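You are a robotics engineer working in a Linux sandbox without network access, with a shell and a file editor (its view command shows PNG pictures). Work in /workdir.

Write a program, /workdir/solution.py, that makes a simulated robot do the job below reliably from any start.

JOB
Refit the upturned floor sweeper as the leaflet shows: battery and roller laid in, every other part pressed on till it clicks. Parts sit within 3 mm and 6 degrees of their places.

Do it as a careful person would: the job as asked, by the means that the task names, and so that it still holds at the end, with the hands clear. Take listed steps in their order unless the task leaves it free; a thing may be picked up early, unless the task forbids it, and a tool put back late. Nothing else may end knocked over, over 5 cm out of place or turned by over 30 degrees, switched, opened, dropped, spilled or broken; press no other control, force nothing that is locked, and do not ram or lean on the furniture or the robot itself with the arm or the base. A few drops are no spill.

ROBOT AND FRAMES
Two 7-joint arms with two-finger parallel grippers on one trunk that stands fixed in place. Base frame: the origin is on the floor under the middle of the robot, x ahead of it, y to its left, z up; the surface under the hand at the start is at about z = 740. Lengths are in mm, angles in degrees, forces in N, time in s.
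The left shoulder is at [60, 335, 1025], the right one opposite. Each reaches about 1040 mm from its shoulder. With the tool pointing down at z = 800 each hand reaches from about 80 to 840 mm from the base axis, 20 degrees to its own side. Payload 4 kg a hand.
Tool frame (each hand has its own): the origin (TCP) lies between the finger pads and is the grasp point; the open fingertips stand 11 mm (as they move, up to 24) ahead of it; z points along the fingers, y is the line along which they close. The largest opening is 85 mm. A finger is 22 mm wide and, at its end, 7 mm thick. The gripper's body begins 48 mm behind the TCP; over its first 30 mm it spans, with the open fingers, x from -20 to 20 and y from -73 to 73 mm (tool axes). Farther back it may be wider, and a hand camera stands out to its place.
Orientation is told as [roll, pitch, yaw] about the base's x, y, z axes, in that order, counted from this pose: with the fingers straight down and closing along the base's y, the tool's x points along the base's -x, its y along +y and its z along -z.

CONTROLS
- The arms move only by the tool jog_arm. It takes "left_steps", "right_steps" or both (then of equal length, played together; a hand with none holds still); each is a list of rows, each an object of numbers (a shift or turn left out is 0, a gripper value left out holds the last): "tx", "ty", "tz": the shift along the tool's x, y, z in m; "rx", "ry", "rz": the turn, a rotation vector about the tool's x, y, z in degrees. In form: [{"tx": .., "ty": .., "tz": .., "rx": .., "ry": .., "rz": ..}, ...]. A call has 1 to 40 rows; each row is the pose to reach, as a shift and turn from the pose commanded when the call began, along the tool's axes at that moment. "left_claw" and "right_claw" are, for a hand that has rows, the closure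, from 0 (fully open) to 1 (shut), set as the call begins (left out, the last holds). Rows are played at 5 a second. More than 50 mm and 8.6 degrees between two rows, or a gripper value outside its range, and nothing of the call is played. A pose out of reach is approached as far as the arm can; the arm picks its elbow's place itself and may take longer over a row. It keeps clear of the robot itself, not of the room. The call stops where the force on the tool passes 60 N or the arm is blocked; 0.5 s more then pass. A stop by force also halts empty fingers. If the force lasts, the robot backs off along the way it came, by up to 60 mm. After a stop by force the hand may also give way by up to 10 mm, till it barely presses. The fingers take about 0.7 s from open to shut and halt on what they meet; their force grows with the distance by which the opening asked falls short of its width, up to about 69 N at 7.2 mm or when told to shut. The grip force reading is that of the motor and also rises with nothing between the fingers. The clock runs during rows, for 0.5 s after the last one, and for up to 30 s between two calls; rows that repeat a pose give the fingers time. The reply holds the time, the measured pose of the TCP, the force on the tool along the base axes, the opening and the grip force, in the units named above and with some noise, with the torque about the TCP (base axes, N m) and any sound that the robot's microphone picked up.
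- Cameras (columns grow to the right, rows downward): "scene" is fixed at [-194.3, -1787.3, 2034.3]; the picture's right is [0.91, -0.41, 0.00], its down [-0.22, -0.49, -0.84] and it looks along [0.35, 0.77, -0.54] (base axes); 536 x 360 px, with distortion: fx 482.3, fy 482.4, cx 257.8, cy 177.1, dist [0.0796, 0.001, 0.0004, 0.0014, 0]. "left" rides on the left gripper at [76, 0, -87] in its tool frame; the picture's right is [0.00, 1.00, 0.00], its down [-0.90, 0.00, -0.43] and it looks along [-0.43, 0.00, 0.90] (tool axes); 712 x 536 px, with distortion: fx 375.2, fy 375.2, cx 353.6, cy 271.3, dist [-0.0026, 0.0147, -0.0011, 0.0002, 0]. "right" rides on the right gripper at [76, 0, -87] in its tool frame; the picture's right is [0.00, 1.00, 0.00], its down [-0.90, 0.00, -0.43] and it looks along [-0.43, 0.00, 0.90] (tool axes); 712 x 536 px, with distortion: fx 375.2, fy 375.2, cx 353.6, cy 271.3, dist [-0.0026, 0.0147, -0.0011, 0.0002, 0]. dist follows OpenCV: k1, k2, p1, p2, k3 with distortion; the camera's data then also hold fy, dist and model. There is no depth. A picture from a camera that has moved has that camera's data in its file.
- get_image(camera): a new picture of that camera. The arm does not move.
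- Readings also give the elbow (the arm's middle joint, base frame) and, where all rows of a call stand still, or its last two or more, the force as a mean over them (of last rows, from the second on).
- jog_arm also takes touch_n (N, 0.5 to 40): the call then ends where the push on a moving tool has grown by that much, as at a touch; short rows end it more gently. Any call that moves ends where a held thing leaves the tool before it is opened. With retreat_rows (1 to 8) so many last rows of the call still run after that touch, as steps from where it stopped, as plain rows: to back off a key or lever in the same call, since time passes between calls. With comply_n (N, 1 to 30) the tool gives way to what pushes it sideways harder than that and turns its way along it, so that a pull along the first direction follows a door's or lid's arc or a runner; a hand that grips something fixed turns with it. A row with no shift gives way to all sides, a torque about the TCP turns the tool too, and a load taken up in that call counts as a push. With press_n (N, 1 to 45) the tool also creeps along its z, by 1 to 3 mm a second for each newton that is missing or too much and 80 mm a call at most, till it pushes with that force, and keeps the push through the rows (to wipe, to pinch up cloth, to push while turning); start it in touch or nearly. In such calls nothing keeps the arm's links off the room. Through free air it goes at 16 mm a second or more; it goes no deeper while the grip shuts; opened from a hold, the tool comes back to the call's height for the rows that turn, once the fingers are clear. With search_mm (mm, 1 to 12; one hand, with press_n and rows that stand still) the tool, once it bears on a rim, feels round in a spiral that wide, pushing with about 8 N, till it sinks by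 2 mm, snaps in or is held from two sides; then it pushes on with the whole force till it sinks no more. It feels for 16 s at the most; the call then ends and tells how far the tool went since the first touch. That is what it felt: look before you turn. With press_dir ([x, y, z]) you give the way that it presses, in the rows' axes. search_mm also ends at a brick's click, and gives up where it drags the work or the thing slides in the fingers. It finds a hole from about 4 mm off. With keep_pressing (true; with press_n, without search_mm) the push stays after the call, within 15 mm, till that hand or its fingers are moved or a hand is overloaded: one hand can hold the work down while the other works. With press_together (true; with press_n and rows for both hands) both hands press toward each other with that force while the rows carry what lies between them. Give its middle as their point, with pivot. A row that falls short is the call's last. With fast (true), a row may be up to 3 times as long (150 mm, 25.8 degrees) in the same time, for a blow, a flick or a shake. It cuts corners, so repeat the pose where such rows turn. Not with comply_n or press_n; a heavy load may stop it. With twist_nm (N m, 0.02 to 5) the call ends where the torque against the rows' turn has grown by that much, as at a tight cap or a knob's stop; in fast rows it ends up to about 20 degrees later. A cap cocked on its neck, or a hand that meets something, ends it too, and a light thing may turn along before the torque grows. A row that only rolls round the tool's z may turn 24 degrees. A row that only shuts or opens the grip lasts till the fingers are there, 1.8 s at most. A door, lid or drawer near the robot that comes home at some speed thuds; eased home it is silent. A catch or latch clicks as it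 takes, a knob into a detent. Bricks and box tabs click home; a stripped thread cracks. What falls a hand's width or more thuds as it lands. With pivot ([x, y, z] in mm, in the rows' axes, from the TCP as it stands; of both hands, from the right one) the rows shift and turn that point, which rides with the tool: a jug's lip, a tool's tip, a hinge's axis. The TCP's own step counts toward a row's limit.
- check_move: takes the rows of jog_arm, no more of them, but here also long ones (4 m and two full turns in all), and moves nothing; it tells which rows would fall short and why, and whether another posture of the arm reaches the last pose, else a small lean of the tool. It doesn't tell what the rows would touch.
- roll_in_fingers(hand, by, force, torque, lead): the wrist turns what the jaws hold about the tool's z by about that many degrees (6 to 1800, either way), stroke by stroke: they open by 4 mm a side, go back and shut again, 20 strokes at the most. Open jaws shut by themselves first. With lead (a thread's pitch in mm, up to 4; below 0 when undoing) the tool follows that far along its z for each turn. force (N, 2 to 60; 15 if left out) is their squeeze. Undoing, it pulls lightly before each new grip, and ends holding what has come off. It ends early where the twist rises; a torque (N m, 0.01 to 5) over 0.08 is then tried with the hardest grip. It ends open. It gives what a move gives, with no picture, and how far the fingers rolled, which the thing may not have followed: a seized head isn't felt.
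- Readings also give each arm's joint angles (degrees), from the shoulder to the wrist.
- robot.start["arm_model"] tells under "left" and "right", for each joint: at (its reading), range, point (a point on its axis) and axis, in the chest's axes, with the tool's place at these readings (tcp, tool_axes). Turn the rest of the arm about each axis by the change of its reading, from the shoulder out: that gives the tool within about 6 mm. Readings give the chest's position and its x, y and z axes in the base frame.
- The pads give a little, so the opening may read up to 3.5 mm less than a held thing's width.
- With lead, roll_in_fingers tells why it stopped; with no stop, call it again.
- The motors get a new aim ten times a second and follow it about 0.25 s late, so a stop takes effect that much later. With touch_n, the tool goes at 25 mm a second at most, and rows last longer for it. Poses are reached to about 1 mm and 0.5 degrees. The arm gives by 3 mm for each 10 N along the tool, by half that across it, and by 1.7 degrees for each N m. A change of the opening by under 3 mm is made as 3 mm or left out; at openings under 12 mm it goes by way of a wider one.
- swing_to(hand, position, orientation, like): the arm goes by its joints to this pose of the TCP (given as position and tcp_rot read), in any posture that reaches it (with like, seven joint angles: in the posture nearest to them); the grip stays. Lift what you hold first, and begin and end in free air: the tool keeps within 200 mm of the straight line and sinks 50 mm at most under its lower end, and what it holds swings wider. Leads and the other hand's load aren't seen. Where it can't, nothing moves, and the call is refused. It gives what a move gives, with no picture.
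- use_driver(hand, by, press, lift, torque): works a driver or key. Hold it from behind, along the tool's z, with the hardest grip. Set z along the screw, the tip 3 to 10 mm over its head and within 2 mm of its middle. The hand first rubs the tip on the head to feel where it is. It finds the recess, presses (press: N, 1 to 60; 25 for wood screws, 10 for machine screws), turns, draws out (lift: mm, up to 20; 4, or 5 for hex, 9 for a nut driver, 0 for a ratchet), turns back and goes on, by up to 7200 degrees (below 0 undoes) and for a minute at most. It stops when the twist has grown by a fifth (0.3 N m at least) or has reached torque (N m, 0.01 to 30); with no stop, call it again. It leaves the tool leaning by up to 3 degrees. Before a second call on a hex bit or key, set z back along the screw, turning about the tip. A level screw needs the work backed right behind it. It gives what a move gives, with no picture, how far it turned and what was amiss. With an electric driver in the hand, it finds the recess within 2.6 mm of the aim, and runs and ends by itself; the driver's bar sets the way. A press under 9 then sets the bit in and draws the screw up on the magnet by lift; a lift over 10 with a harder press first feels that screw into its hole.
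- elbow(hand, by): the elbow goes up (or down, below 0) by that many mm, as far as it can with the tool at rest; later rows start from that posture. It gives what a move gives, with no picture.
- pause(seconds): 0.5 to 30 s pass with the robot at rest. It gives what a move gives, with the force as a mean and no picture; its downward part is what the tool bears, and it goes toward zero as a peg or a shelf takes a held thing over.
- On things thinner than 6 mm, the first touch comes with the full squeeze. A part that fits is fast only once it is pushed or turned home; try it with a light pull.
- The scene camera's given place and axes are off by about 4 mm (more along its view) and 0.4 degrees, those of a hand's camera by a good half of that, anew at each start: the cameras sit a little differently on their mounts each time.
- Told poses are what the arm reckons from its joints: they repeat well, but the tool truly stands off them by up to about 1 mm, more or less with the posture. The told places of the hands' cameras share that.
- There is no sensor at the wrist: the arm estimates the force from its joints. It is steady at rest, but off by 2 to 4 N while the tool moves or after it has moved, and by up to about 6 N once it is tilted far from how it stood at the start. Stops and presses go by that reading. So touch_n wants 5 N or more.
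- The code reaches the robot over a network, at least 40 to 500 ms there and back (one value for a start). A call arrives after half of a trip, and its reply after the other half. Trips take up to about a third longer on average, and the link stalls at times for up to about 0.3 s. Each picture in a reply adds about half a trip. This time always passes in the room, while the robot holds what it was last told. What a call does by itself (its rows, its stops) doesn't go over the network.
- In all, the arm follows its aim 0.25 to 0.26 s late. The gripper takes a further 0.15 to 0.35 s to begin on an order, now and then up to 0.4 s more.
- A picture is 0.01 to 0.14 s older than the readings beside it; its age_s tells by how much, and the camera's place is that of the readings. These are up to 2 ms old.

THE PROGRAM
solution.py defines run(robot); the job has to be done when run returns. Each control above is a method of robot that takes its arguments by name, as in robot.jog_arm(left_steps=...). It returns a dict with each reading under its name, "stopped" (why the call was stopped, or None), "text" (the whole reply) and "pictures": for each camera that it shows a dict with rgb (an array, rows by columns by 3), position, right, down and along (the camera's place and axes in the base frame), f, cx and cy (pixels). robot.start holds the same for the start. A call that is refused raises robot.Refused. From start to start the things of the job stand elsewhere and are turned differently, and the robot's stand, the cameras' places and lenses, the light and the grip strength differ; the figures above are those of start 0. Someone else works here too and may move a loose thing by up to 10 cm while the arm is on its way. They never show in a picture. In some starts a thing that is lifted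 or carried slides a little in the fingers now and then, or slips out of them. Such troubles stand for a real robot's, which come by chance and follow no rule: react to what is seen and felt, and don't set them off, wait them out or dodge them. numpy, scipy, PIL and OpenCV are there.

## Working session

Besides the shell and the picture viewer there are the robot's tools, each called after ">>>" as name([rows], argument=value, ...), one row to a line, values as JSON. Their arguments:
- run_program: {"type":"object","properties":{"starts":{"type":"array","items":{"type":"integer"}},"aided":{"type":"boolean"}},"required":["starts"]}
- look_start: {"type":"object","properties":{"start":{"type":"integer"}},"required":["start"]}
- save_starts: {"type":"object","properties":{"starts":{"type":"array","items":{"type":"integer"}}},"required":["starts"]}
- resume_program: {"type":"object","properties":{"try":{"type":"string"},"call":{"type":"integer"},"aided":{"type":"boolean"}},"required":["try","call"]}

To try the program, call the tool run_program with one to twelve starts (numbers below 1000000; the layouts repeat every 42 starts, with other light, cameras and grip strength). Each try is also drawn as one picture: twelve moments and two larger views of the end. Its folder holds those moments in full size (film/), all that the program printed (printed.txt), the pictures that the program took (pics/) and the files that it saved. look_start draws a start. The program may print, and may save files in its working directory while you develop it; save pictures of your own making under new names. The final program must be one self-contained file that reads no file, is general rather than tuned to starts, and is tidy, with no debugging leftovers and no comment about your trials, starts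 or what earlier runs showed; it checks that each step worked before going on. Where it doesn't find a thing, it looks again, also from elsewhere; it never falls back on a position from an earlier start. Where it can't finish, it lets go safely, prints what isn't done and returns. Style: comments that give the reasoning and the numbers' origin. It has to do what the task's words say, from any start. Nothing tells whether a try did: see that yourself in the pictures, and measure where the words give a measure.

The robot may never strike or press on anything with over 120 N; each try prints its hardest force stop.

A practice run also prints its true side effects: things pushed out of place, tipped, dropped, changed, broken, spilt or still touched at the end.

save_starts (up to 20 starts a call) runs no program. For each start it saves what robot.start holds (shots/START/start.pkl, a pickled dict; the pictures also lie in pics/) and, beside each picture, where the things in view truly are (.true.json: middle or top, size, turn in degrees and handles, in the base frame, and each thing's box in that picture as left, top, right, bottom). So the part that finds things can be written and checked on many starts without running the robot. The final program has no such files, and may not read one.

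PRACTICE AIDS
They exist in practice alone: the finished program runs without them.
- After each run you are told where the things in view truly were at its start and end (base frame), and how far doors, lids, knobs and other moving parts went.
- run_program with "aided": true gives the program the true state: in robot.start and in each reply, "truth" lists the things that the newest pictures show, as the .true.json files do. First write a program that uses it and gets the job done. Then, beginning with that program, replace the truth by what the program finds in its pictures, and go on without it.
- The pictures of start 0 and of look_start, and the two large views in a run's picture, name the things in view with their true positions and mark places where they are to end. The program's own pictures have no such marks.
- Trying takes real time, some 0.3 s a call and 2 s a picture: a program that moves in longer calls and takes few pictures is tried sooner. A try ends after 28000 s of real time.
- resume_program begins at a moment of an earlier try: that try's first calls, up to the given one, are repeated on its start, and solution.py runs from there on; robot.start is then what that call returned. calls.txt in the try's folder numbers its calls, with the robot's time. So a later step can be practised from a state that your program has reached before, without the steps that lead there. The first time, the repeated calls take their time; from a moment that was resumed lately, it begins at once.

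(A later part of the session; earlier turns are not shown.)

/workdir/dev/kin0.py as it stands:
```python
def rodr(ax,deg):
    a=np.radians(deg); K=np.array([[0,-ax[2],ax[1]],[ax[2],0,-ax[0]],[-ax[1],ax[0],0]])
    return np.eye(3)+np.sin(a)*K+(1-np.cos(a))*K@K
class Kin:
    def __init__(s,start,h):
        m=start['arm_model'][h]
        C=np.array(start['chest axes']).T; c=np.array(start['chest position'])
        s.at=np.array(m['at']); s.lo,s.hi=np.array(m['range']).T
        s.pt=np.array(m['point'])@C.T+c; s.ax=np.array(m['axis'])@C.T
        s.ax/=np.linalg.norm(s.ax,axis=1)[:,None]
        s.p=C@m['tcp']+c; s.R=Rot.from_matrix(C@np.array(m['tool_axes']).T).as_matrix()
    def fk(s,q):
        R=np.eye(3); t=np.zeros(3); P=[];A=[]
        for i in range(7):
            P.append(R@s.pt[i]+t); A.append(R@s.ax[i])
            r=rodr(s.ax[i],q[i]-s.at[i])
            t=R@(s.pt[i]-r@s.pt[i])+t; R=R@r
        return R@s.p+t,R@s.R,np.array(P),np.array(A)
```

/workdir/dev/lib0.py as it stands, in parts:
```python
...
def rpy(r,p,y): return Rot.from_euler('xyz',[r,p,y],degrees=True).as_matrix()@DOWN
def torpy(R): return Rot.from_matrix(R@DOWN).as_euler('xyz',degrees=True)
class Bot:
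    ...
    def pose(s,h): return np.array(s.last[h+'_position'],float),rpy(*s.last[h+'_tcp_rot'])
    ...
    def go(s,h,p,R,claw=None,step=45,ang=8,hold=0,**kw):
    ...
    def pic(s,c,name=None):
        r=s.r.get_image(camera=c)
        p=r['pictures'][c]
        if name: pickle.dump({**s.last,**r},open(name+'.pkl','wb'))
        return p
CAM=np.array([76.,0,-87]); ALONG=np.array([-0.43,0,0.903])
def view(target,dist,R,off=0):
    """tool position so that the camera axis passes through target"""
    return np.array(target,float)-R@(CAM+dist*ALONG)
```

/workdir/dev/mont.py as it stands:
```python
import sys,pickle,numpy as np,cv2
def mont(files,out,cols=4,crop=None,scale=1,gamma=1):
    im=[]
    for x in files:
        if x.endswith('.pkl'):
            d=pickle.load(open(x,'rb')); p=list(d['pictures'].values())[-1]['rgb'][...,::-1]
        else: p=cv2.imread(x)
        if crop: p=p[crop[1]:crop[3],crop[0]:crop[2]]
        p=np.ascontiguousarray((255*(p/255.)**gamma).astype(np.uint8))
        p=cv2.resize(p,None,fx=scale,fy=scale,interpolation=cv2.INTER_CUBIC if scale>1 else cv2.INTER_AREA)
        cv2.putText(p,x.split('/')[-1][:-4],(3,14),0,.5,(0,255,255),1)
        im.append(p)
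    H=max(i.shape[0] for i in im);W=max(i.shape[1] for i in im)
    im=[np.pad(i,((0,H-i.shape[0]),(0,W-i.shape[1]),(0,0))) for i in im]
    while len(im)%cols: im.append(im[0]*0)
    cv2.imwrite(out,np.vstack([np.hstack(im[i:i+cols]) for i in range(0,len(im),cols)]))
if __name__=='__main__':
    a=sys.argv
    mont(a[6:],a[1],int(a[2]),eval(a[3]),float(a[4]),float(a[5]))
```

View /workdir/tmp/a.png

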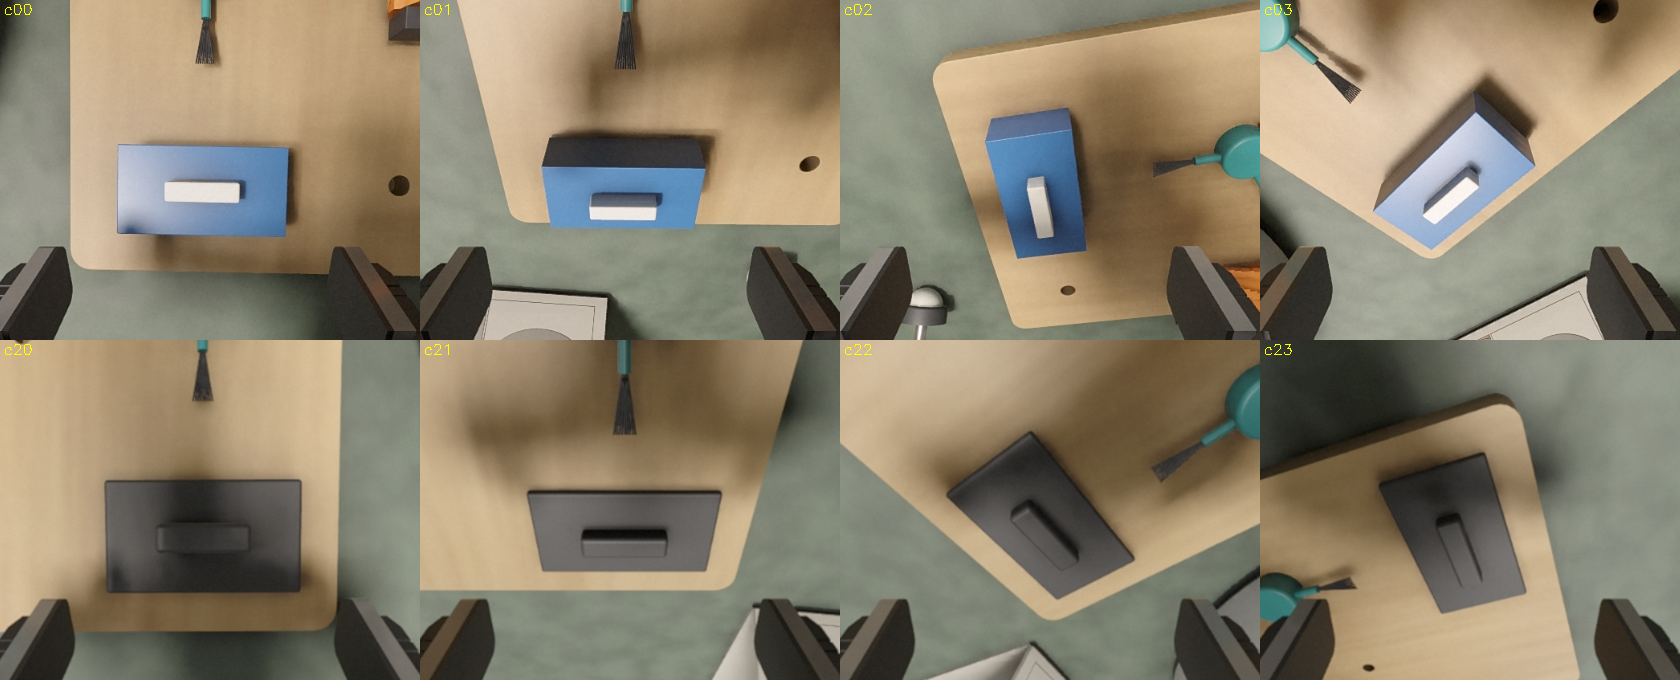

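```bash
cd /workdir; cat >> dev/kin0.py <<'E'
def ik(h,p,R):
    """all postures (swivel samples x wrist branch): q (n,7), elbow (n,3)"""
    sg=1 if h=='left' else -1
    S=np.array([60,335.*sg,1025]); a,b=421.,314.3
    W=np.asarray(p,float)-309.5*R[:,2]; d=np.linalg.norm(W-S)
    if d>a+b-3 or d<200: return np.zeros((0,7)),np.zeros((0,3))
    u=(W-S)/d; v=np.array([0,0,1.])-u[2]*u; v/=np.linalg.norm(v); w=np.cross(v,u)*sg
    k=(a*a-b*b+d*d)/(2*d); r=np.sqrt(a*a-k*k)
    ps=np.radians(np.arange(-60,101,5.))[:,None]
    E=S+k*u+r*(np.cos(ps)*v+np.sin(ps)*w)
    z3=(E-S)/a; f=(W-E)/b
    y3=np.cross(z3,f); y3/=np.linalg.norm(y3,axis=1)[:,None]
    q4=np.arccos((z3*f).sum(1))
    q2=np.arccos(z3[:,2]); q1=np.arctan2(z3[:,1],z3[:,0])
    y1=np.c_[-np.sin(q1),np.cos(q1),0*q1]
    q3=np.arctan2((np.cross(y1,y3)*z3).sum(1),(y1*y3).sum(1))
    R4=np.stack([np.cross(y3,f),y3,f],2)
    M=R4.transpose(0,2,1)@(R@np.diag([-1.,-1,1]))
    q6=np.arccos(np.clip(M[:,2,2],-1,1)); q5=np.arctan2(M[:,1,2],M[:,0,2]); q7=np.arctan2(M[:,2,1],-M[:,2,0])
    q=np.degrees(np.c_[-q1*sg,q2,q3*sg,q4,q5*sg,q6,q7*sg])
    q2_=q.copy(); q2_[:,4]+=180; q2_[:,6]+=180; q2_[:,5]*=-1
    q=np.r_[q,q2_]; q=(q+180)%360-180
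    return q,np.r_[E,E]
LO=np.array([-175,-126,-175,2,-175,-117,-175.]);HI=np.array([175,126,175,145,175,117,175.])
def best(h,p,R):
    q,E=ik(h,p,R)
    if not len(q): return None,-99
    m=np.minimum(q-LO,HI-q).min(1)
    sc=np.minimum(m,25)-0.08*abs(q[:,2]+35)-10*(q[:,5]<0)
    i=sc.argmax(); return q[i],m[i]
def swing(b,h,p,R):
    q,m=best(h,p,R)
    if m<3: print('unreach',h,p,m); return False
    try: b.last=b.r.swing_to(hand=h,position=[float(v) for v in p],orientation=[float(v) for v in torpy(R)],like=[float(v) for v in q])
    except b.r.Refused as e: print('refused',h,p,e); return False
    b.cmd[h]=(np.array(p,float),R)
    print('swing',h,b.last['time'],np.round(b.pose(h)[0]-p,1),q.round(),b.last[h+'_joint angles'],b.last['stopped'])
    return True
E
cat > dev/x1.py <<'E'
def run(robot):
    b=Bot(robot)
    T=robot.start['truth']
    def c(n,side):
        return [np.array(t['centre']) for t in T if t['name']==n and (t['centre'][1]>0)==(side=='left')][0]
    i=0
    for h,names in (('left',['ball castor','brush roller','side brush','drive unit']),('right',['roller guard','drive unit'])):
        sg=1 if h=='left' else -1
        for n in names:
            for o,d in [((0,-15,0),180),((0,0,90*sg),180),((0,25,180*sg),170),((0,-10,270*sg),185)]:
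                R=rpy(*o); tg=c(n,h); p=view(tg,d,R)
                p0,R0=b.cmd[h]
                if p0[2]<900: b.go(h,[p0[0],p0[1],920],R0)
                if swing(b,h,[p[0],p[1],920],R):
                    b.go(h,p,R,hold=1); b.pic(h,f'c{i:02d}')
                i+=1
        p0,R0=b.cmd[h]; b.go(h,[p0[0],p0[1],920],R0)
        swing(b,h,[450,400*sg,1000],rpy(0,0,0))
E
cat dev/lib0.py dev/kin0.py dev/x1.py > solution.py
python3 - <<'E'
exec(open('/workdir/dev/lib0.py').read()+open('/workdir/dev/kin0.py').read())
st=pickle.load(open('/workdir/shots/1/start.pkl','rb'))
np.set_printoptions(precision=1,suppress=True)
for h in('left','right'):
    K=Kin(st,h); p=np.array(st[h+'_position']);R=rpy(10,20,30)
    q,m=best(h,p,R); print(q,m,st[h+'_joint angles']); f=K.fk(q); print(f[0]-p,torpy(f[1]))
E
```

```text
[ -4.9  39.8 -35.4  58.5  11.3 107.2 125.7] 9.830675777681222 [-24.0, 33.1, -65.8, 80.5, 30.0, 85.2, 139.4]
[-6.  -4.6  4.5] [10. 20. 30.]
[ -7.9  39.8 -59.1  68.   18.  105.4 161.5] 11.628730844584254 [-6.1, 19.2, -43.1, 86.8, 13.2, 79.2, 142.1]
[-9.4  1.2  6.8] [10. 20. 30.]
```

>>> run_program(starts=[1], aided=true)

```text
start 1: the program ran to its end; ended at 252 s after 98 calls; force stops 0; side effects: none; picture: runs/007_start1/film.png
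truly, at the start (base frame, mm): floor sweeper middle [517.0, 21.0, 775.0], turned 100.0 degrees; battery pack middle [625.0, 283.0, 776.0], turned -91.0 degrees; brush roller middle [479.0, 383.0, 775.0], turned -1.0 degrees; battery cover middle [632.0, -230.0, 761.0], turned -90.0 degrees; roller guard middle [564.0, -385.0, 756.0], turned -27.0 degrees; drive unit middle [417.0, 287.0, 788.0], turned -1.0 degrees; side brush middle [532.0, 285.0, 759.0], turned -91.0 degrees; drive unit middle [450.0, -211.0, 779.0], turned -30.0 degrees; side brush middle [541.0, -230.0, 759.0], turned -90.0 degrees; ball castor middle [731.0, 389.0, 757.0], turned 102.0 degrees; roller board middle [522.0, 320.0, 749.0], turned -91.0 degrees; guard board middle [530.0, -270.0, 749.0], turned -90.0 degrees; sweeper leaflet middle [831.0, 50.0, 873.0], turned -97.0 degrees
truly, at the end (base frame, mm): floor sweeper middle [517.0, 21.0, 775.0], turned 100.0 degrees; battery pack middle [625.0, 283.0, 776.0], turned -91.0 degrees; brush roller middle [479.0, 383.0, 775.0], turned -1.0 degrees; battery cover middle [632.0, -230.0, 761.0], turned -90.0 degrees; roller guard middle [564.0, -385.0, 756.0], turned -27.0 degrees; drive unit middle [417.0, 287.0, 788.0], turned -1.0 degrees; side brush middle [532.0, 285.0, 759.0], turned -91.0 degrees; drive unit middle [450.0, -211.0, 779.0], turned -30.0 degrees; side brush middle [541.0, -230.0, 759.0], turned -90.0 degrees; ball castor middle [731.0, 389.0, 757.0], turned 102.0 degrees; roller board middle [522.0, 320.0, 749.0], turned -91.0 degrees; guard board middle [530.0, -270.0, 749.0], turned -90.0 degrees
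ing left 66.3 [ 0.6 -0.4 -0.2] [-42.  30. -39. 100.  10.  58. -88.] [-40.0, 29.6, -34.5, 99.1, 7.8, 57.4, -85.5] None
swing left 81.9 [ 0.3 -0.4  0.2] [-21.  22. -37. 112.  27.  38. 147.] [-21.3, 23.5, -37.7, 110.6, 28.4, 39.0, 147.1] None
swing left 89.7 [0.6 0.3 0.3] [-16.  33. -35.  92.  21.  62.  65.] [-15.4, 33.4, -33.0, 91.0, 20.1, 61.5, 67.0] None
swing left 98.9 [0.5 0.  0.4] [-18.  16. -33. 124.  39.  22. -46.] [-16.8, 16.7, -30.1, 122.7, 36.3, 21.6, -41.8] None
swing left 106.7 [ 0.5 -0.1  0.1] [ -25.   33.  -35.   93.   10.   59. -100.] [-23.9, 33.6, -32.5, 91.6, 8.6, 58.8, -98.5] None
swing left 123.5 [0.7 0.5 0.4] [-22.   7. -36. 130.  15.  31. 155.] [-24.1, 8.0, -36.5, 129.0, 15.0, 30.9, 156.2] None
swing left 131.4 [ 0.1  0.3 -0.1] [-15.  18. -29. 113.  11.  51.  70.] [-14.6, 18.5, -27.3, 112.5, 10.9, 51.4, 71.8] None
swing left 140.3 [ 0.5  0.3 -0.2] [ 14.   1.   0. 141.  22.  15. -34.] [3.5, 0.8, -8.5, 140.3, 19.7, 15.4, -29.9] None
go left [386.26336683 287.         847.05293796] stopped None err 13.595564437146805
go left [np.float64(386.2633668292198), np.float64(287.0), 920] stopped None err 13.368688584796146
swing left 151.8 [ 0.5 -0.1  0.4] [-35.  20. -41. 114.   4.  50. -96.] [-33.5, 20.8, -37.1, 112.8, 2.9, 50.2, -93.6] None
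swing left 167.8 [0.2 0.  0.1] [-61.  38. -87.  98.  39.  82. 148.] [-59.4, 40.3, -85.2, 96.5, 40.6, 82.0, 148.7] None
swing right 170.4 [ 0.1 -0.6 -0.6] [-46.  32. -57. 106.  40.  46. 150.] [-45.2, 34.2, -56.2, 104.4, 41.3, 46.3, 150.7] None
swing right 178.1 [-0.4  0.  -0.2] [-25.  36. -32.  85.  21.  65.  79.] [-24.5, 36.8, -30.9, 84.5, 20.2, 64.2, 79.7] None
swing right 187.1 [-0.1  0.  -0.3] [-39.  21. -39. 118.  32.  22. -23.] [-40.1, 22.9, -40.0, 117.2, 32.8, 22.6, -22.2] None
swing right 194.8 [ 0.8 -0.   0.3] [-35.  39. -38.  83.  15.  66. -92.] [-33.3, 39.6, -33.9, 81.3, 12.2, 65.8, -89.4] None
swing right 209.6 [-0.4  0.1 -0.1] [ -7.  14. -37. 122.  27.  36. 132.] [-9.4, 15.7, -38.3, 121.0, 28.4, 36.4, 131.9] None
swing right 217.1 [-0.1 -0.2 -0.5] [ -6.  25. -34. 105.  16.  56.  56.] [-6.0, 25.2, -31.8, 104.0, 15.8, 55.2, 57.6] None
swing right 227.2 [-0.1 -0.1 -0.4] [  4.   9. -28. 132.  44.  24. -69.] [4.6, 9.3, -25.5, 131.5, 42.6, 23.7, -65.8] None
swing right 234.7 [0.2 0.2 0. ] [ -18.   24.  -35.  108.    5.   50. -107.] [-19.4, 24.8, -35.9, 106.9, 5.9, 50.4, -107.3] None
swing right 251.5 [-0.2 -0.2 -0.5] [-61.  38. -87.  98.  39.  82. 148.] [-59.2, 39.9, -84.5, 96.6, 40.3, 81.7, 149.2] None
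```

```bash
cd /workdir; ls runs/007_start1/*.pkl | wc -l; python3 dev/mont.py tmp/a.png 4 "(276,190,436,350)" 2.6 0.7 runs/007_start1/c0[0-3].pkl runs/007_start1/c0[89].pkl runs/007_start1/c1[01].pkl;  python3 dev/mont.py tmp/b.png 2 "(130,70,580,450)" 1.6 0.7 runs/007_start1/c0[4-7].pkl
```

```text
24
```

View /workdir/tmp/a.png

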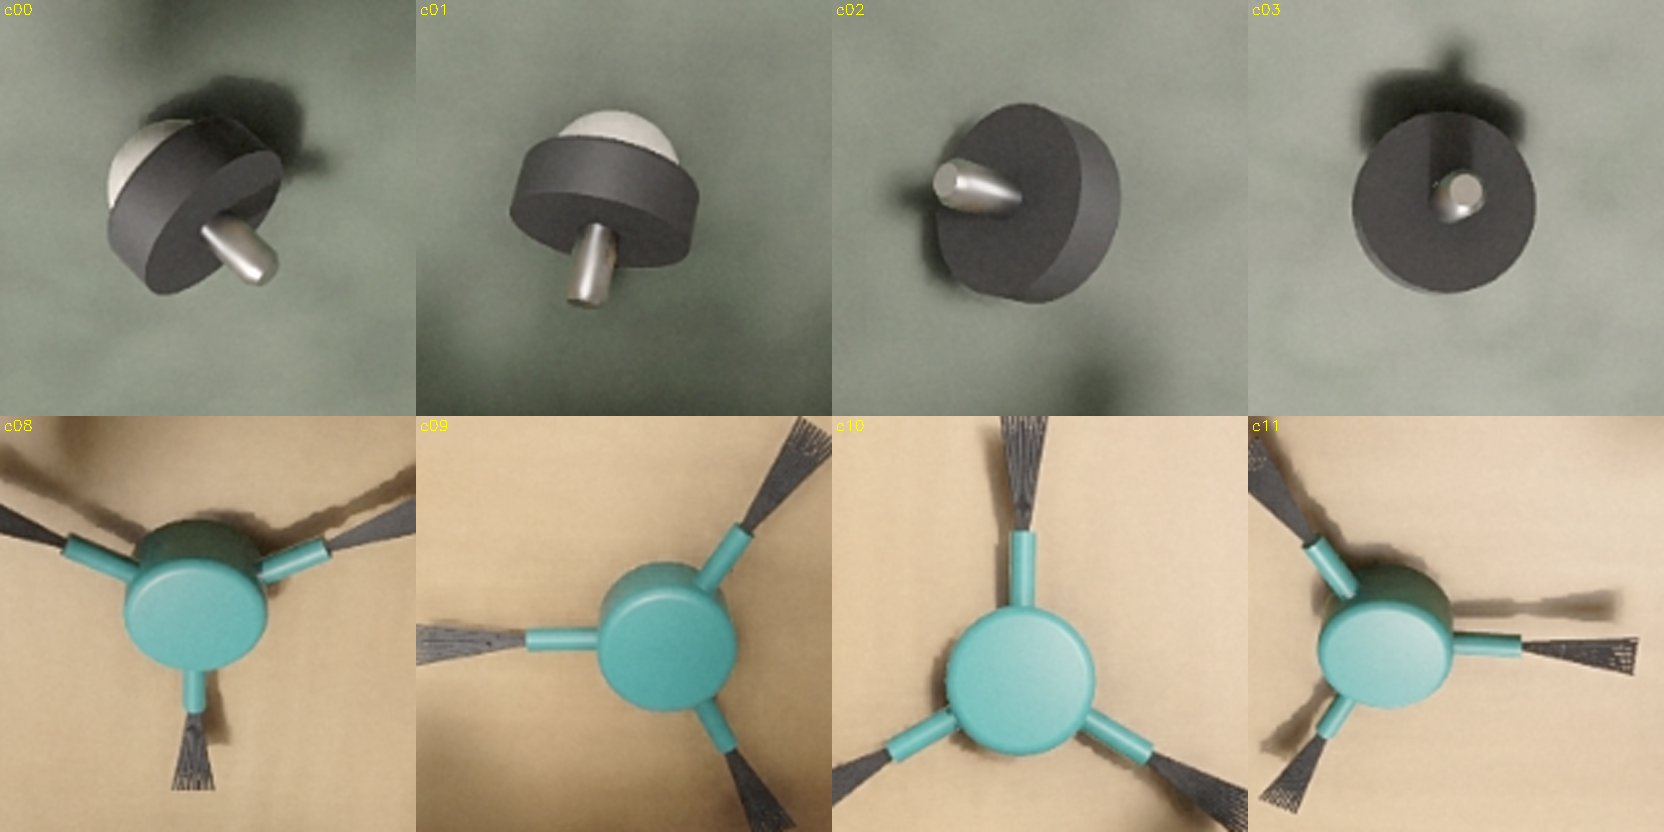

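View /workdir/tmp/b.png

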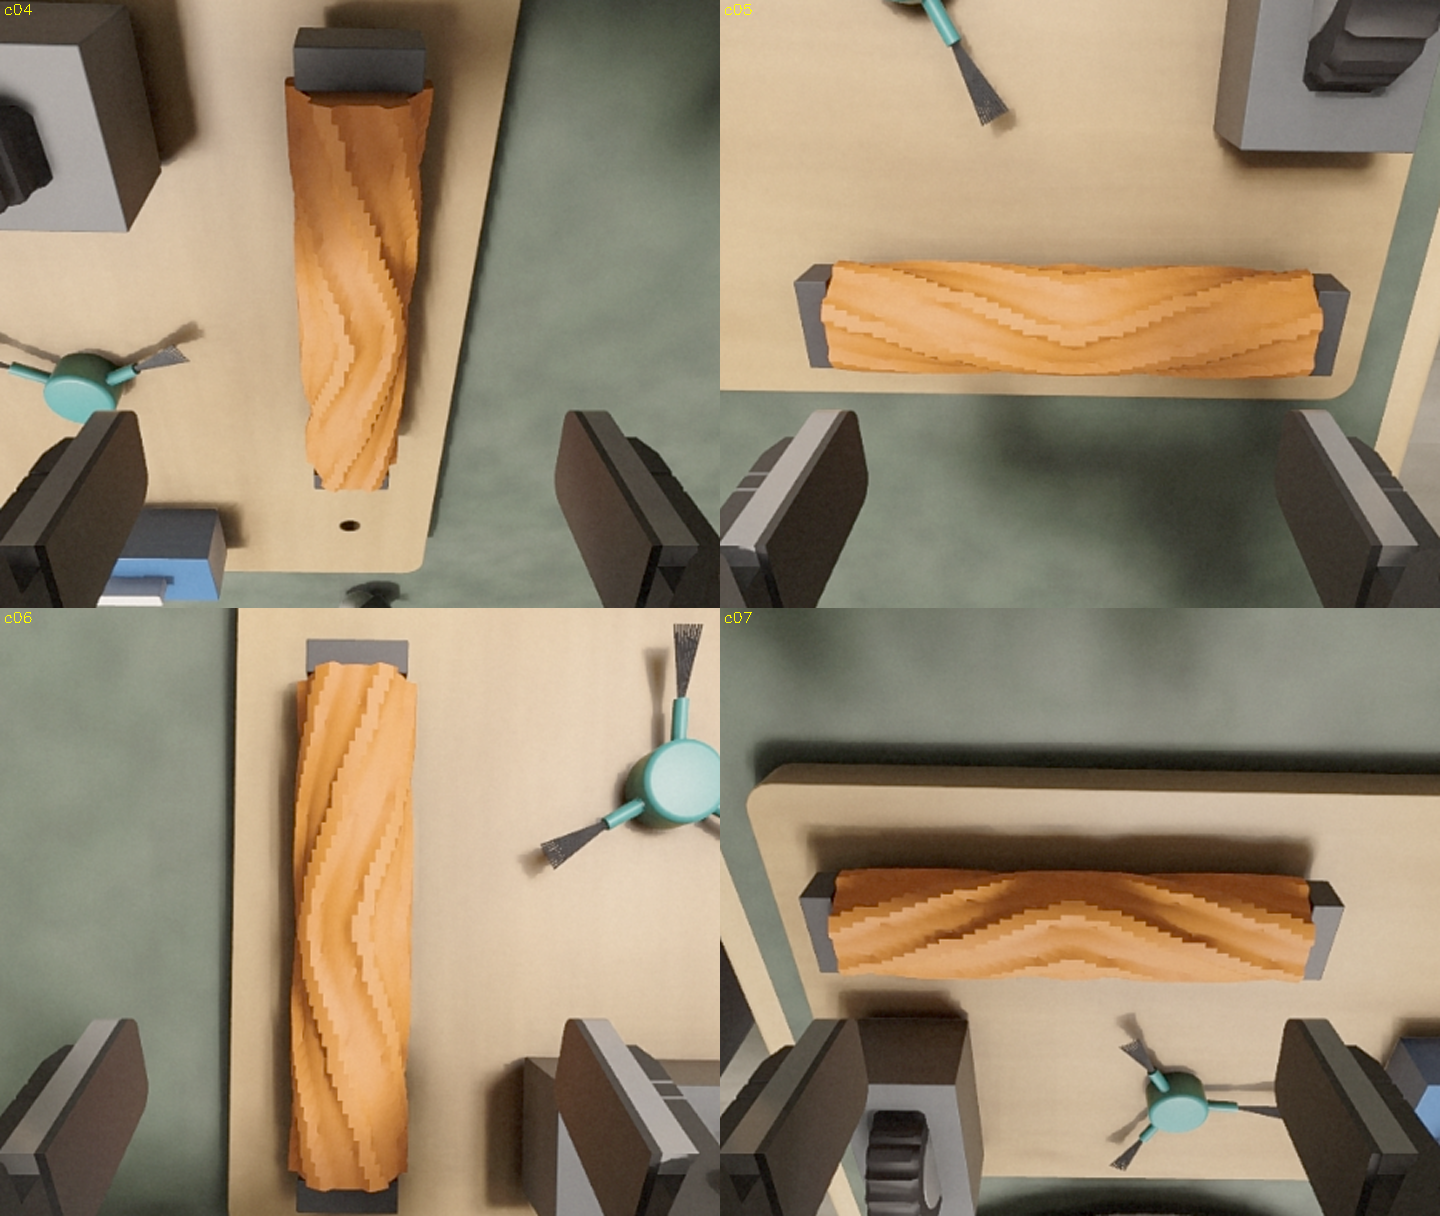

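```bash
cd /workdir; python3 dev/mont.py tmp/a.png 4 "(216,130,496,410)" 1.5 0.6 runs/007_start1/c1[2-5].pkl runs/007_start1/c2[0-3].pkl;  python3 dev/mont.py tmp/b.png 2 "(130,70,580,450)" 1.3 0.7 runs/007_start1/c1[6-9].pkl
```

```text
(no output)
```

View /workdir/tmp/a.png

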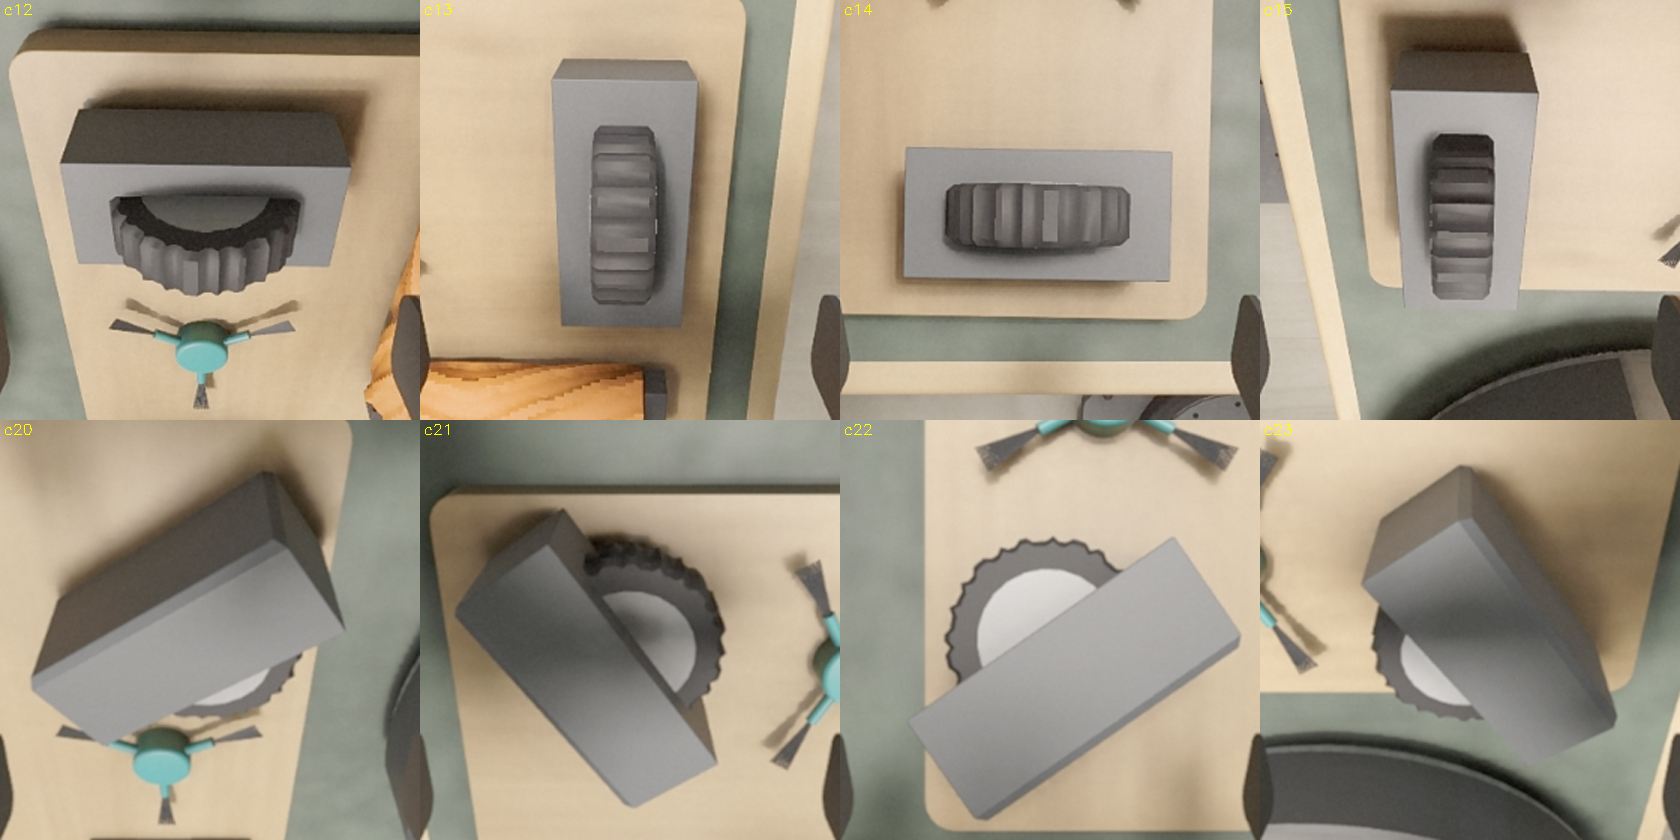

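View /workdir/tmp/b.png

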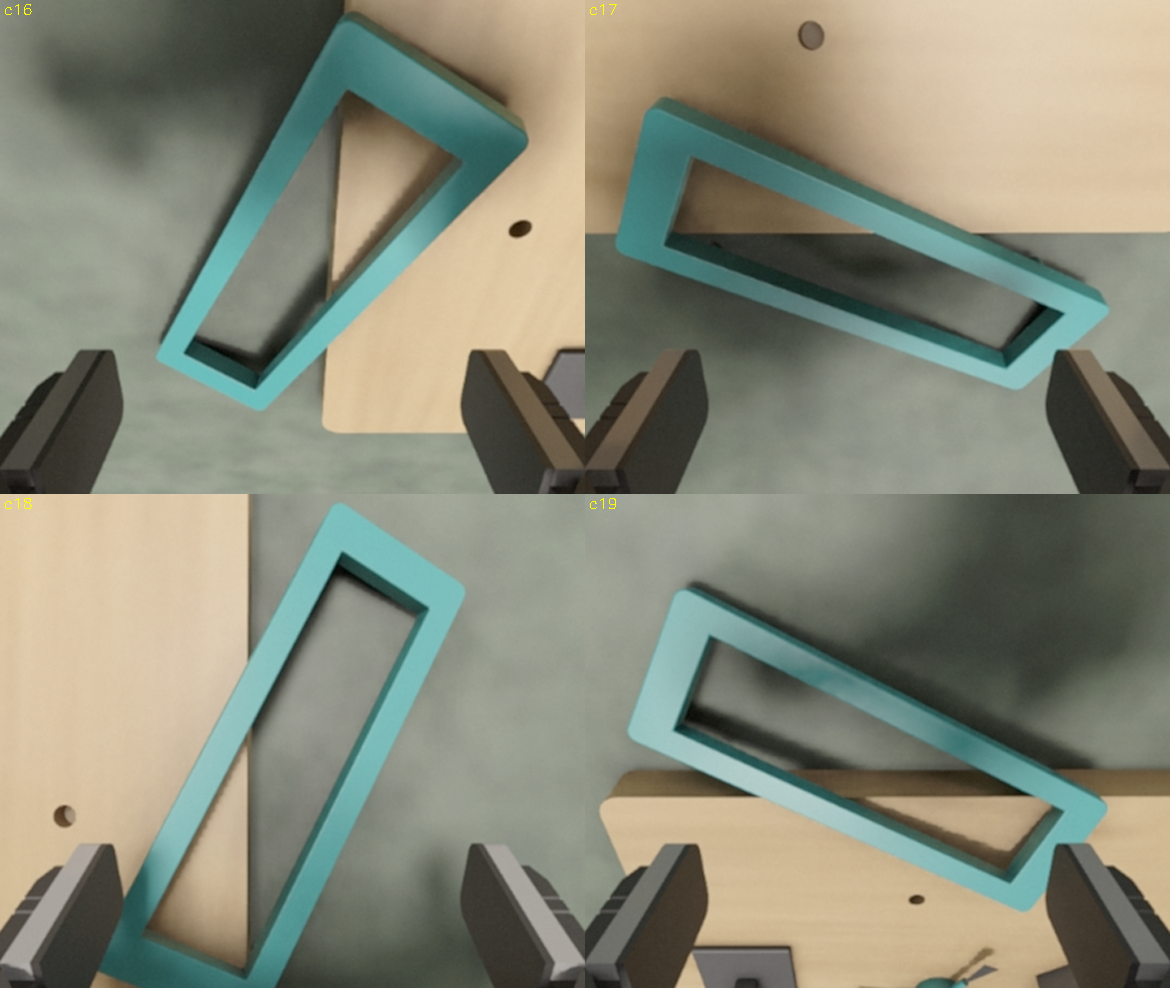

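```bash
cd /workdir; cat > dev/cam0.py <<'E'
import numpy as np,cv2,pickle
def load(f):
    d=pickle.load(open(f,'rb')); return list(d['pictures'].values())[-1],d
def proj(p,X):
    R=np.array([p['right'],p['down'],p['along']]); c=(X-p['position'])@R.T
    x=c[...,0]/c[...,2];y=c[...,1]/c[...,2]; k1,k2,p1,p2,k3=p['dist']; r=x*x+y*y; g=1+r*(k1+r*(k2+r*k3))
    return np.stack([p['f']*(x*g+2*p1*x*y+p2*(r+2*x*x))+p['cx'],p['fy']*(y*g+p1*(r+2*y*y)+2*p2*x*y)+p['cy']],-1)
def ortho(p,c,yaw,z,hx,hy,res):
    a=np.radians(yaw); u=np.arange(-hx,hx,res); v=np.arange(hy,-hy,-res); U,V=np.meshgrid(u,v)
    X=np.stack([c[0]+U*np.cos(a)-V*np.sin(a),c[1]+U*np.sin(a)+V*np.cos(a),z+0*U],-1)
    m=proj(p,X).astype(np.float32)
    return cv2.remap(p['rgb'],m[...,0],m[...,1],cv2.INTER_CUBIC)
E
python3 - <<'E'
exec(open('/workdir/dev/cam0.py').read())
p,d=load('/workdir/runs/005_start1/b0.pkl')
o=ortho(p,[517,21],100,810,160,160,0.25)
o=np.ascontiguousarray(o[...,::-1])
for k in range(-150,151,10):
    i=int((k+160)*4); col=(0,0,255) if k%50==0 else (255,200,0)
    ov=o.copy(); cv2.line(ov,(i,0),(i,1280),col,1); cv2.line(ov,(0,i),(1280,i),col,1); o=cv2.addWeighted(o,.7,ov,.3,0)
    if k%20==0: cv2.putText(o,str(k),(i-12,12),0,.4,(0,255,255)); cv2.putText(o,str(-k),(0,i+4),0,.4,(0,255,255))
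cv2.imwrite('/workdir/tmp/a.png',o)
E
```

```text
(no output)
```

View /workdir/tmp/a.png

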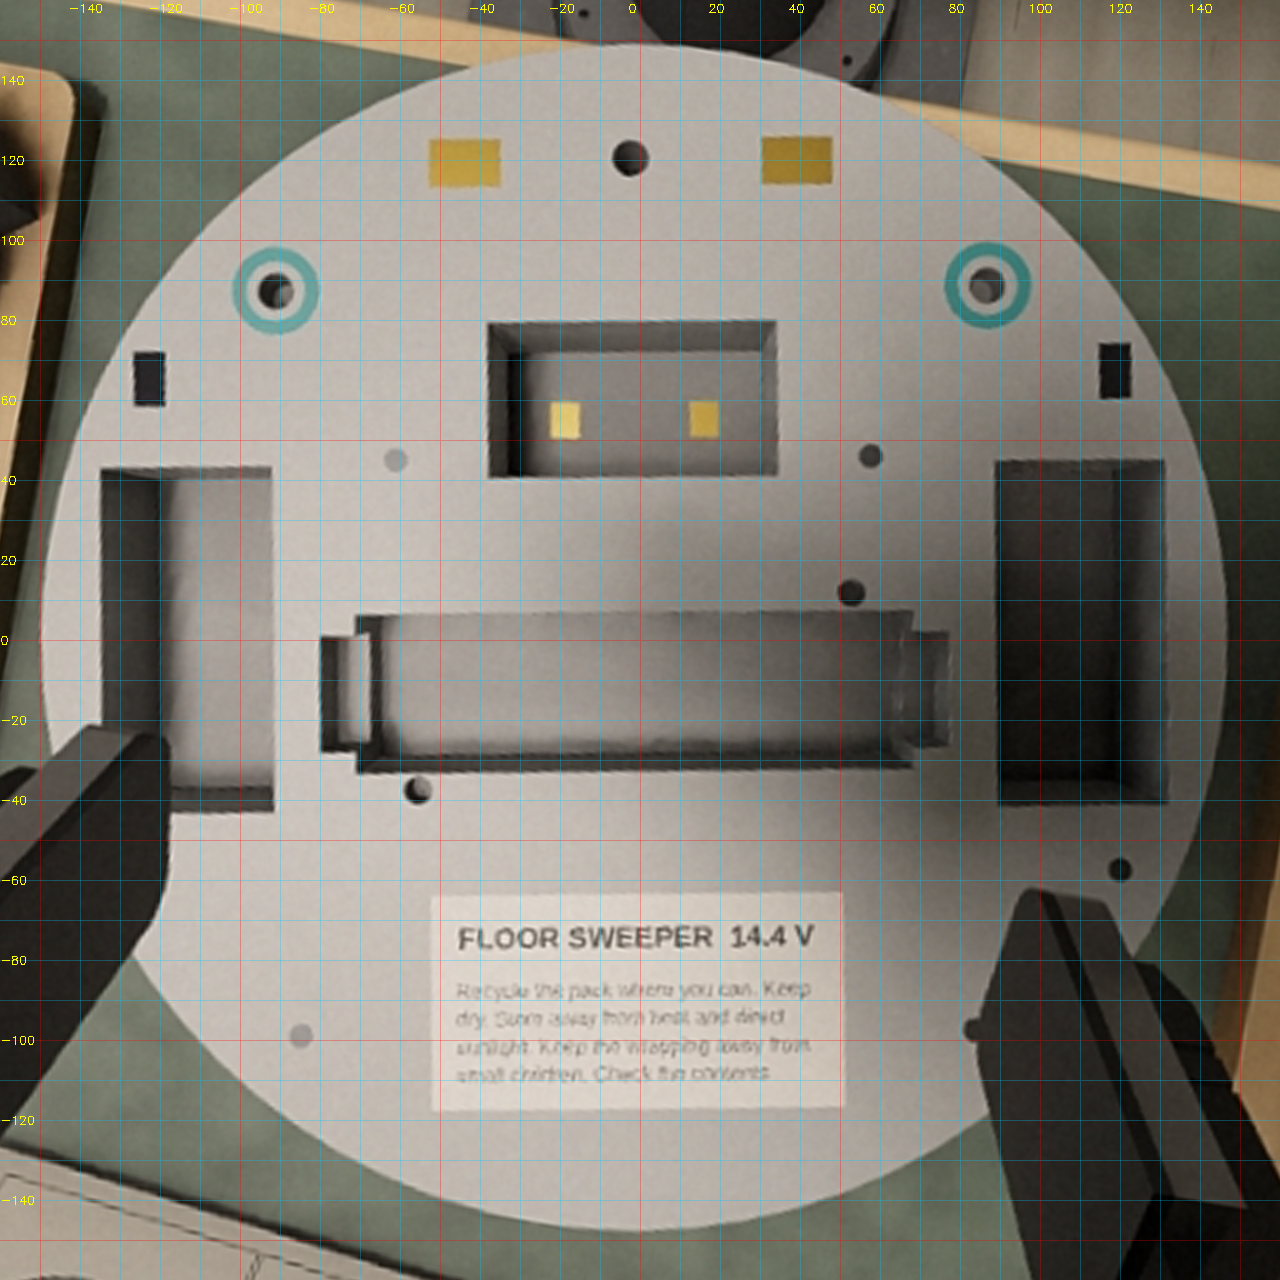

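```bash
cd /workdir; ls -l --time-style=full-iso runs/007_start1/ | awk '{print $7,$9}' | sed -n '2,4p;24,32p'; cat > dev/x1.py <<'E'
def tip(w): return 11+np.sqrt(57.5**2-(w/2-5.5)**2)-44
def lookat(cam,tg,xhint):
    a=np.array(tg,float)-cam; a/=np.linalg.norm(a)
    r=np.cross(a,xhint); r/=np.linalg.norm(r); d=np.cross(a,r)
    C=np.array([[0,1,0],[-0.903,0,-0.43],[-0.43,0,0.903]])
    R=Rot.from_matrix(np.array([r,d,a]).T@C).as_matrix()
    return np.array(cam)-R@CAM,R
def run(robot):
    b=Bot(robot)
    T=robot.start['truth']
    def c(n,side):
        t=[t for t in T if t['name']==n and (t['centre'][1]>0)==(side=='left')][0]; return np.array(t['centre']),t['yaw'],t['foot_top_z'][1]
    for cl in (.2,.4,.6,.8,.9,1,.5,0):
        r=b.go('left',*b.cmd['left'],claw=cl,hold=5); print(cl,r['left_width'],r['left_finger_force'])
    i=0
    for h,o,names in (('left','right',[('battery pack',8,8),('brush roller',33,24),('side brush',26,10),('ball castor',34,22)]),('right','left',[('battery cover',9,8),('roller guard',57,7)])):
        sg=1 if h=='left' else -1
        swing(b,h,[450,350*sg,1000],rpy(0,0,90*sg))
        P=np.array([480,120*sg,1060.])
        if h=='left':
            swing(b,o,*lookat([480,-230*sg,1120],[480,120*sg,1120],[0,0,1]))
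            for k,y in enumerate((90,180,270)):
                swing(b,h,P,rpy(0,0,y)); b.pic(o,f'g{k}')
        swing(b,o,*lookat([480,-90*sg,1000],[480,120*sg,1040],[0,0,1]))
        for n,w,dep in names:
            p,y,top=c(n,h)
            if n=='ball castor': y=90
            y=(y*sg)%180*sg
            R=rpy(0,0,y); g=np.array([p[0],p[1],top-dep+tip(w)])
            swing(b,h,[g[0],g[1],900],R)
            b.go(h,g,R,claw=max(0,1-(w+18)/85),step=25)
            r=b.go(h,g,R,claw=1,hold=5); print(n,r[h+'_width'],r[h+'_finger_force'])
            b.pic(h,f'h{i:02d}')
            b.go(h,g+[0,0,30],R,step=10)
            b.go(h,[g[0],g[1],1060],R)
            for k in (90,45):
                swing(b,h,P,rpy(0,0,(k+90)*sg)) if k==90 else b.go(h,P,rpy(0,0,100*sg),hold=1)
                b.pic(o,f'u{i:02d}'); i+=1
            r=b.last; print(r[h+'_width'],r[h+'_contact_force'])
            swing(b,h,[g[0],g[1],900],R)
            b.go(h,g+[0,0,20],R); b.go(h,g+[0,0,1],R,step=5)
            b.go(h,g+[0,0,1],R,claw=max(0,1-(w+18)/85),hold=4); b.go(h,[g[0],g[1],900],R)
        swing(b,o,[450,-350*sg,1000],rpy(0,0,-90*sg))
E
cat dev/lib0.py dev/kin0.py dev/x1.py > solution.py
```

```text
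19:04:45.615561500 c00.pkl
19:04:51.169860807 c01.pkl
19:04:58.977706451 c02.pkl
19:07:30.320975440 c22.pkl
19:07:35.628734479 c23.pkl
00:00:00.000000000 calls.txt
19:07:56.301829482 film
00:00:00.000000000 film.png
19:07:35.606620816 pics
19:07:45.923794550 printed.txt
19:04:41.556697672 solution.py
```

>>> run_program(starts=[0], aided=true)

```text
start 0: the program ran to its end; ended at 260 s after 111 calls; force stops 0; side effects: none; picture: runs/008_start0/film.png
truly, at the start (base frame, mm): floor sweeper middle [649.0, -70.0, 775.0], turned -86.0 degrees; battery pack middle [724.0, 175.0, 776.0], turned -93.0 degrees; brush roller middle [581.0, 279.0, 775.0], turned -3.0 degrees; battery cover middle [729.0, -322.0, 761.0], turned -93.0 degrees; roller guard middle [582.0, -416.0, 759.0], turned -3.0 degrees; drive unit middle [482.0, 174.0, 779.0], turned -161.0 degrees; side brush middle [632.0, 179.0, 759.0], turned -93.0 degrees; drive unit middle [706.0, -453.0, 779.0], turned -110.0 degrees; side brush middle [638.0, -317.0, 759.0], turned -93.0 degrees; ball castor middle [726.0, 272.0, 763.0], turned -93.0 degrees; roller board middle [623.0, 215.0, 749.0], turned -93.0 degrees; guard board middle [625.0, -356.0, 749.0], turned -93.0 degrees
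truly, at the end (base frame, mm): floor sweeper middle [649.0, -70.0, 775.0], turned -86.0 degrees; battery pack middle [701.0, 166.0, 776.0], turned -93.0 degrees; brush roller middle [582.0, 279.0, 775.0], turned -3.0 degrees; battery cover middle [730.0, -322.0, 761.0], turned -93.0 degrees; roller guard middle [570.0, -165.0, 818.0], turned -103.0 degrees; drive unit middle [484.0, 173.0, 779.0], turned -171.0 degrees; side brush middle [632.0, 179.0, 759.0], turned -92.0 degrees; drive unit middle [706.0, -453.0, 779.0], turned -111.0 degrees; side brush middle [638.0, -317.0, 759.0], turned -93.0 degrees; ball castor middle [726.0, 272.0, 763.0], turned -93.0 degrees; roller board middle [624.0, 215.0, 749.0], turned -92.0 degrees; guard board middle [625.0, -356.0, 749.0], turned -93.0 degrees
truly, parts that move: pizza box right front ear turns from 90 (shut) to 0 (open) degrees: -0 at the start, -0 to -0 on the way, -0 at the end
ne err 7.37983852211841
swing left 147.1 [-0.1  0.  -0.7] [ -4.  60. -34.  39.  29.  86.  74.] [-3.3, 60.8, -29.9, 38.4, 26.0, 85.1, 75.1] None
ball castor 33.9 68.7
go left [np.float64(726.0), np.float64(272.0), 1060] stopped None err 36.21394758929221
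swing left 163.3 [ 0.1 -0.1  0.5] [  3.  26. -39.  76.  16.  84. -41.] [4.1, 26.2, -36.7, 75.3, 15.6, 83.3, -39.5] None
33.9 [-1.2, 1.5, 1.1]
swing left 170.6 [ 0.2 -0.2 -0.5] [ -4.  60. -34.  39.  29.  86.  74.] [-3.8, 61.1, -32.0, 38.3, 27.9, 85.4, 74.4] None
swing right 181.3 [-0.2  0.1  0.1] [-27.  16. -31.  99.   9.  67.  83.] [-27.6, 16.9, -32.0, 98.2, 9.7, 67.8, 82.9] None
swing right 182.3 [-0.1  0.2 -0.1] [-27.  16. -31.  99.   9.  67.  83.] [-27.6, 17.0, -32.0, 98.2, 9.7, 67.8, 83.0] None
refused left [480.         -25.0998087  990.14941443] it found no way there; nothing moved
swing right 186.4 [-0.1  0.  -0.2] [ -8.  60. -34.  39.  29.  86.  75.] [-8.2, 61.3, -32.2, 37.9, 27.8, 85.7, 76.3] None
battery cover 11.9 69.3
go right [np.float64(729.0), np.float64(-322.0), 1060] stopped None err 36.71648131289276
swing right 202.6 [ 0.  -0.2  0. ] [  3.  26. -39.  76.  16.  84. -41.] [3.9, 26.3, -36.8, 75.2, 15.5, 83.5, -39.2] None
11.9 [1.4, 1.0, 1.2]
swing right 209.9 [-0.6  0.1  0.2] [ -8.  60. -34.  39.  29.  86.  75.] [-8.6, 61.2, -33.9, 38.6, 29.5, 85.4, 75.0] None
go right [ 729.         -322.          788.49130369] stopped None err 4.109913060647223
go right [ 729.         -322.          788.49130369] stopped None err 4.0409956822694735
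swing right 222.5 [-0.3  0.  -0.2] [-41.  52. -66.  82.  48.  77. 150.] [-40.2, 52.6, -63.1, 80.6, 47.2, 75.1, 151.6] None
roller guard 56.7 66.8
swing right 242.2 [-0.2 -0.4 -0.2] [  3.  26. -39.  76.  16.  84. -41.] [4.2, 26.2, -36.2, 75.3, 15.2, 83.3, -39.5] None
56.7 [1.2, 0.4, -0.3]
swing right 248.9 [-76.  259.8 140.2] [-41.  52. -66.  82.  48.  77. 150.] [-9.8, 34.2, -56.7, 75.5, 28.4, 85.1, 47.5] stopped (right hand): the held thing left the tool; the commanded pose is now the measured one
go right [ 582.         -416.          799.69962049] stopped None err 305.09066804980284
go right [ 582.         -416.          780.69962049] stopped None err 305.7792283496232
go right [ 582.         -416.          780.69962049] stopped None err 305.852769798963
go right [np.float64(582.0), np.float64(-416.0), 900] stopped None err 305.6899900225717
swing left 259.8 [ 0.   0.4 -0.3] [-27.  16. -31.  99.   9.  67.  83.] [-26.9, 16.5, -30.4, 98.5, 8.7, 67.3, 84.2] None
```

```bash
cd /workdir; ls runs
```

```text
002_start1
004_start1
005_start1
006_start1
007_start1
008_start0
```

```bash
cd /workdir; grep -v "^swing" runs/008_start0/printed.txt | head -40; python3 dev/mont.py tmp/a.png 3 "(120,0,600,536)" 1 0.6 runs/008_start0/g?.pkl; python3 dev/mont.py tmp/b.png 4 "(200,130,520,370)" 1.3 0.6 runs/008_start0/u0[0-7].pkl
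```

```text
0.2 68.2 0.1
0.4 51.1 0.0
0.6 34.3 0.1
0.8 17.1 0.0
0.9 8.8 0.0
1 0.0 55.0
0.5 42.3 0.0
0 84.7 0.0
refused right [ 480.         -118.77618275 1088.78682206] it found no way there; nothing moved
refused right [480.          25.0998087  990.14941443] it found no way there; nothing moved
battery pack 8.0 68.7
go left [np.float64(724.0), np.float64(175.0), 1060] stopped None err 64.70965924805975
go left [ 480.  120. 1060.] stopped None err 237.45504837758241
0.0 [-0.7, -0.9, 1.3]
brush roller 33.2 66.9
33.2 [-0.9, 1.9, 0.7]
go left [581.        279.        791.4380191] stopped None err 5.491196167082332
go left [581.        279.        791.4380191] stopped None err 5.418564308513841
go left [632.         179.         785.00877125] stopped None err 5.936040441777866
go left [632.         179.         785.00877125] stopped stopped in row 1 (left hand): the held thing left the tool; the commanded pose is now the measured one err 9.586041641141062
side brush 0.0 59.0
go left [632.         179.         815.00877125] stopped stopped in row 3 (left hand): the held thing left the tool; the commanded pose is now the measured one err 8.43301131074757
0.0 [-2.5, -0.4, 1.5]
go left [632.         179.         786.00877125] stopped None err 7.631300928384993
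go left [632.         179.         786.00877125] stopped None err 7.37983852211841
ball castor 33.9 68.7
go left [np.float64(726.0), np.float64(272.0), 1060] stopped None err 36.21394758929221
33.9 [-1.2, 1.5, 1.1]
refused left [480.         -25.0998087  990.14941443] it found no way there; nothing moved
battery cover 11.9 69.3
go right [np.float64(729.0), np.float64(-322.0), 1060] stopped None err 36.71648131289276
11.9 [1.4, 1.0, 1.2]
go right [ 729.         -322.          788.49130369] stopped None err 4.109913060647223
go right [ 729.         -322.          788.49130369] stopped None err 4.0409956822694735
roller guard 56.7 66.8
56.7 [1.2, 0.4, -0.3]
go right [ 582.         -416.          799.69962049] stopped None err 305.09066804980284
go right [ 582.         -416.          780.69962049] stopped None err 305.7792283496232
go right [ 582.         -416.          780.69962049] stopped None err 305.852769798963
go right [np.float64(582.0), np.float64(-416.0), 900] stopped None err 305.6899900225717
```

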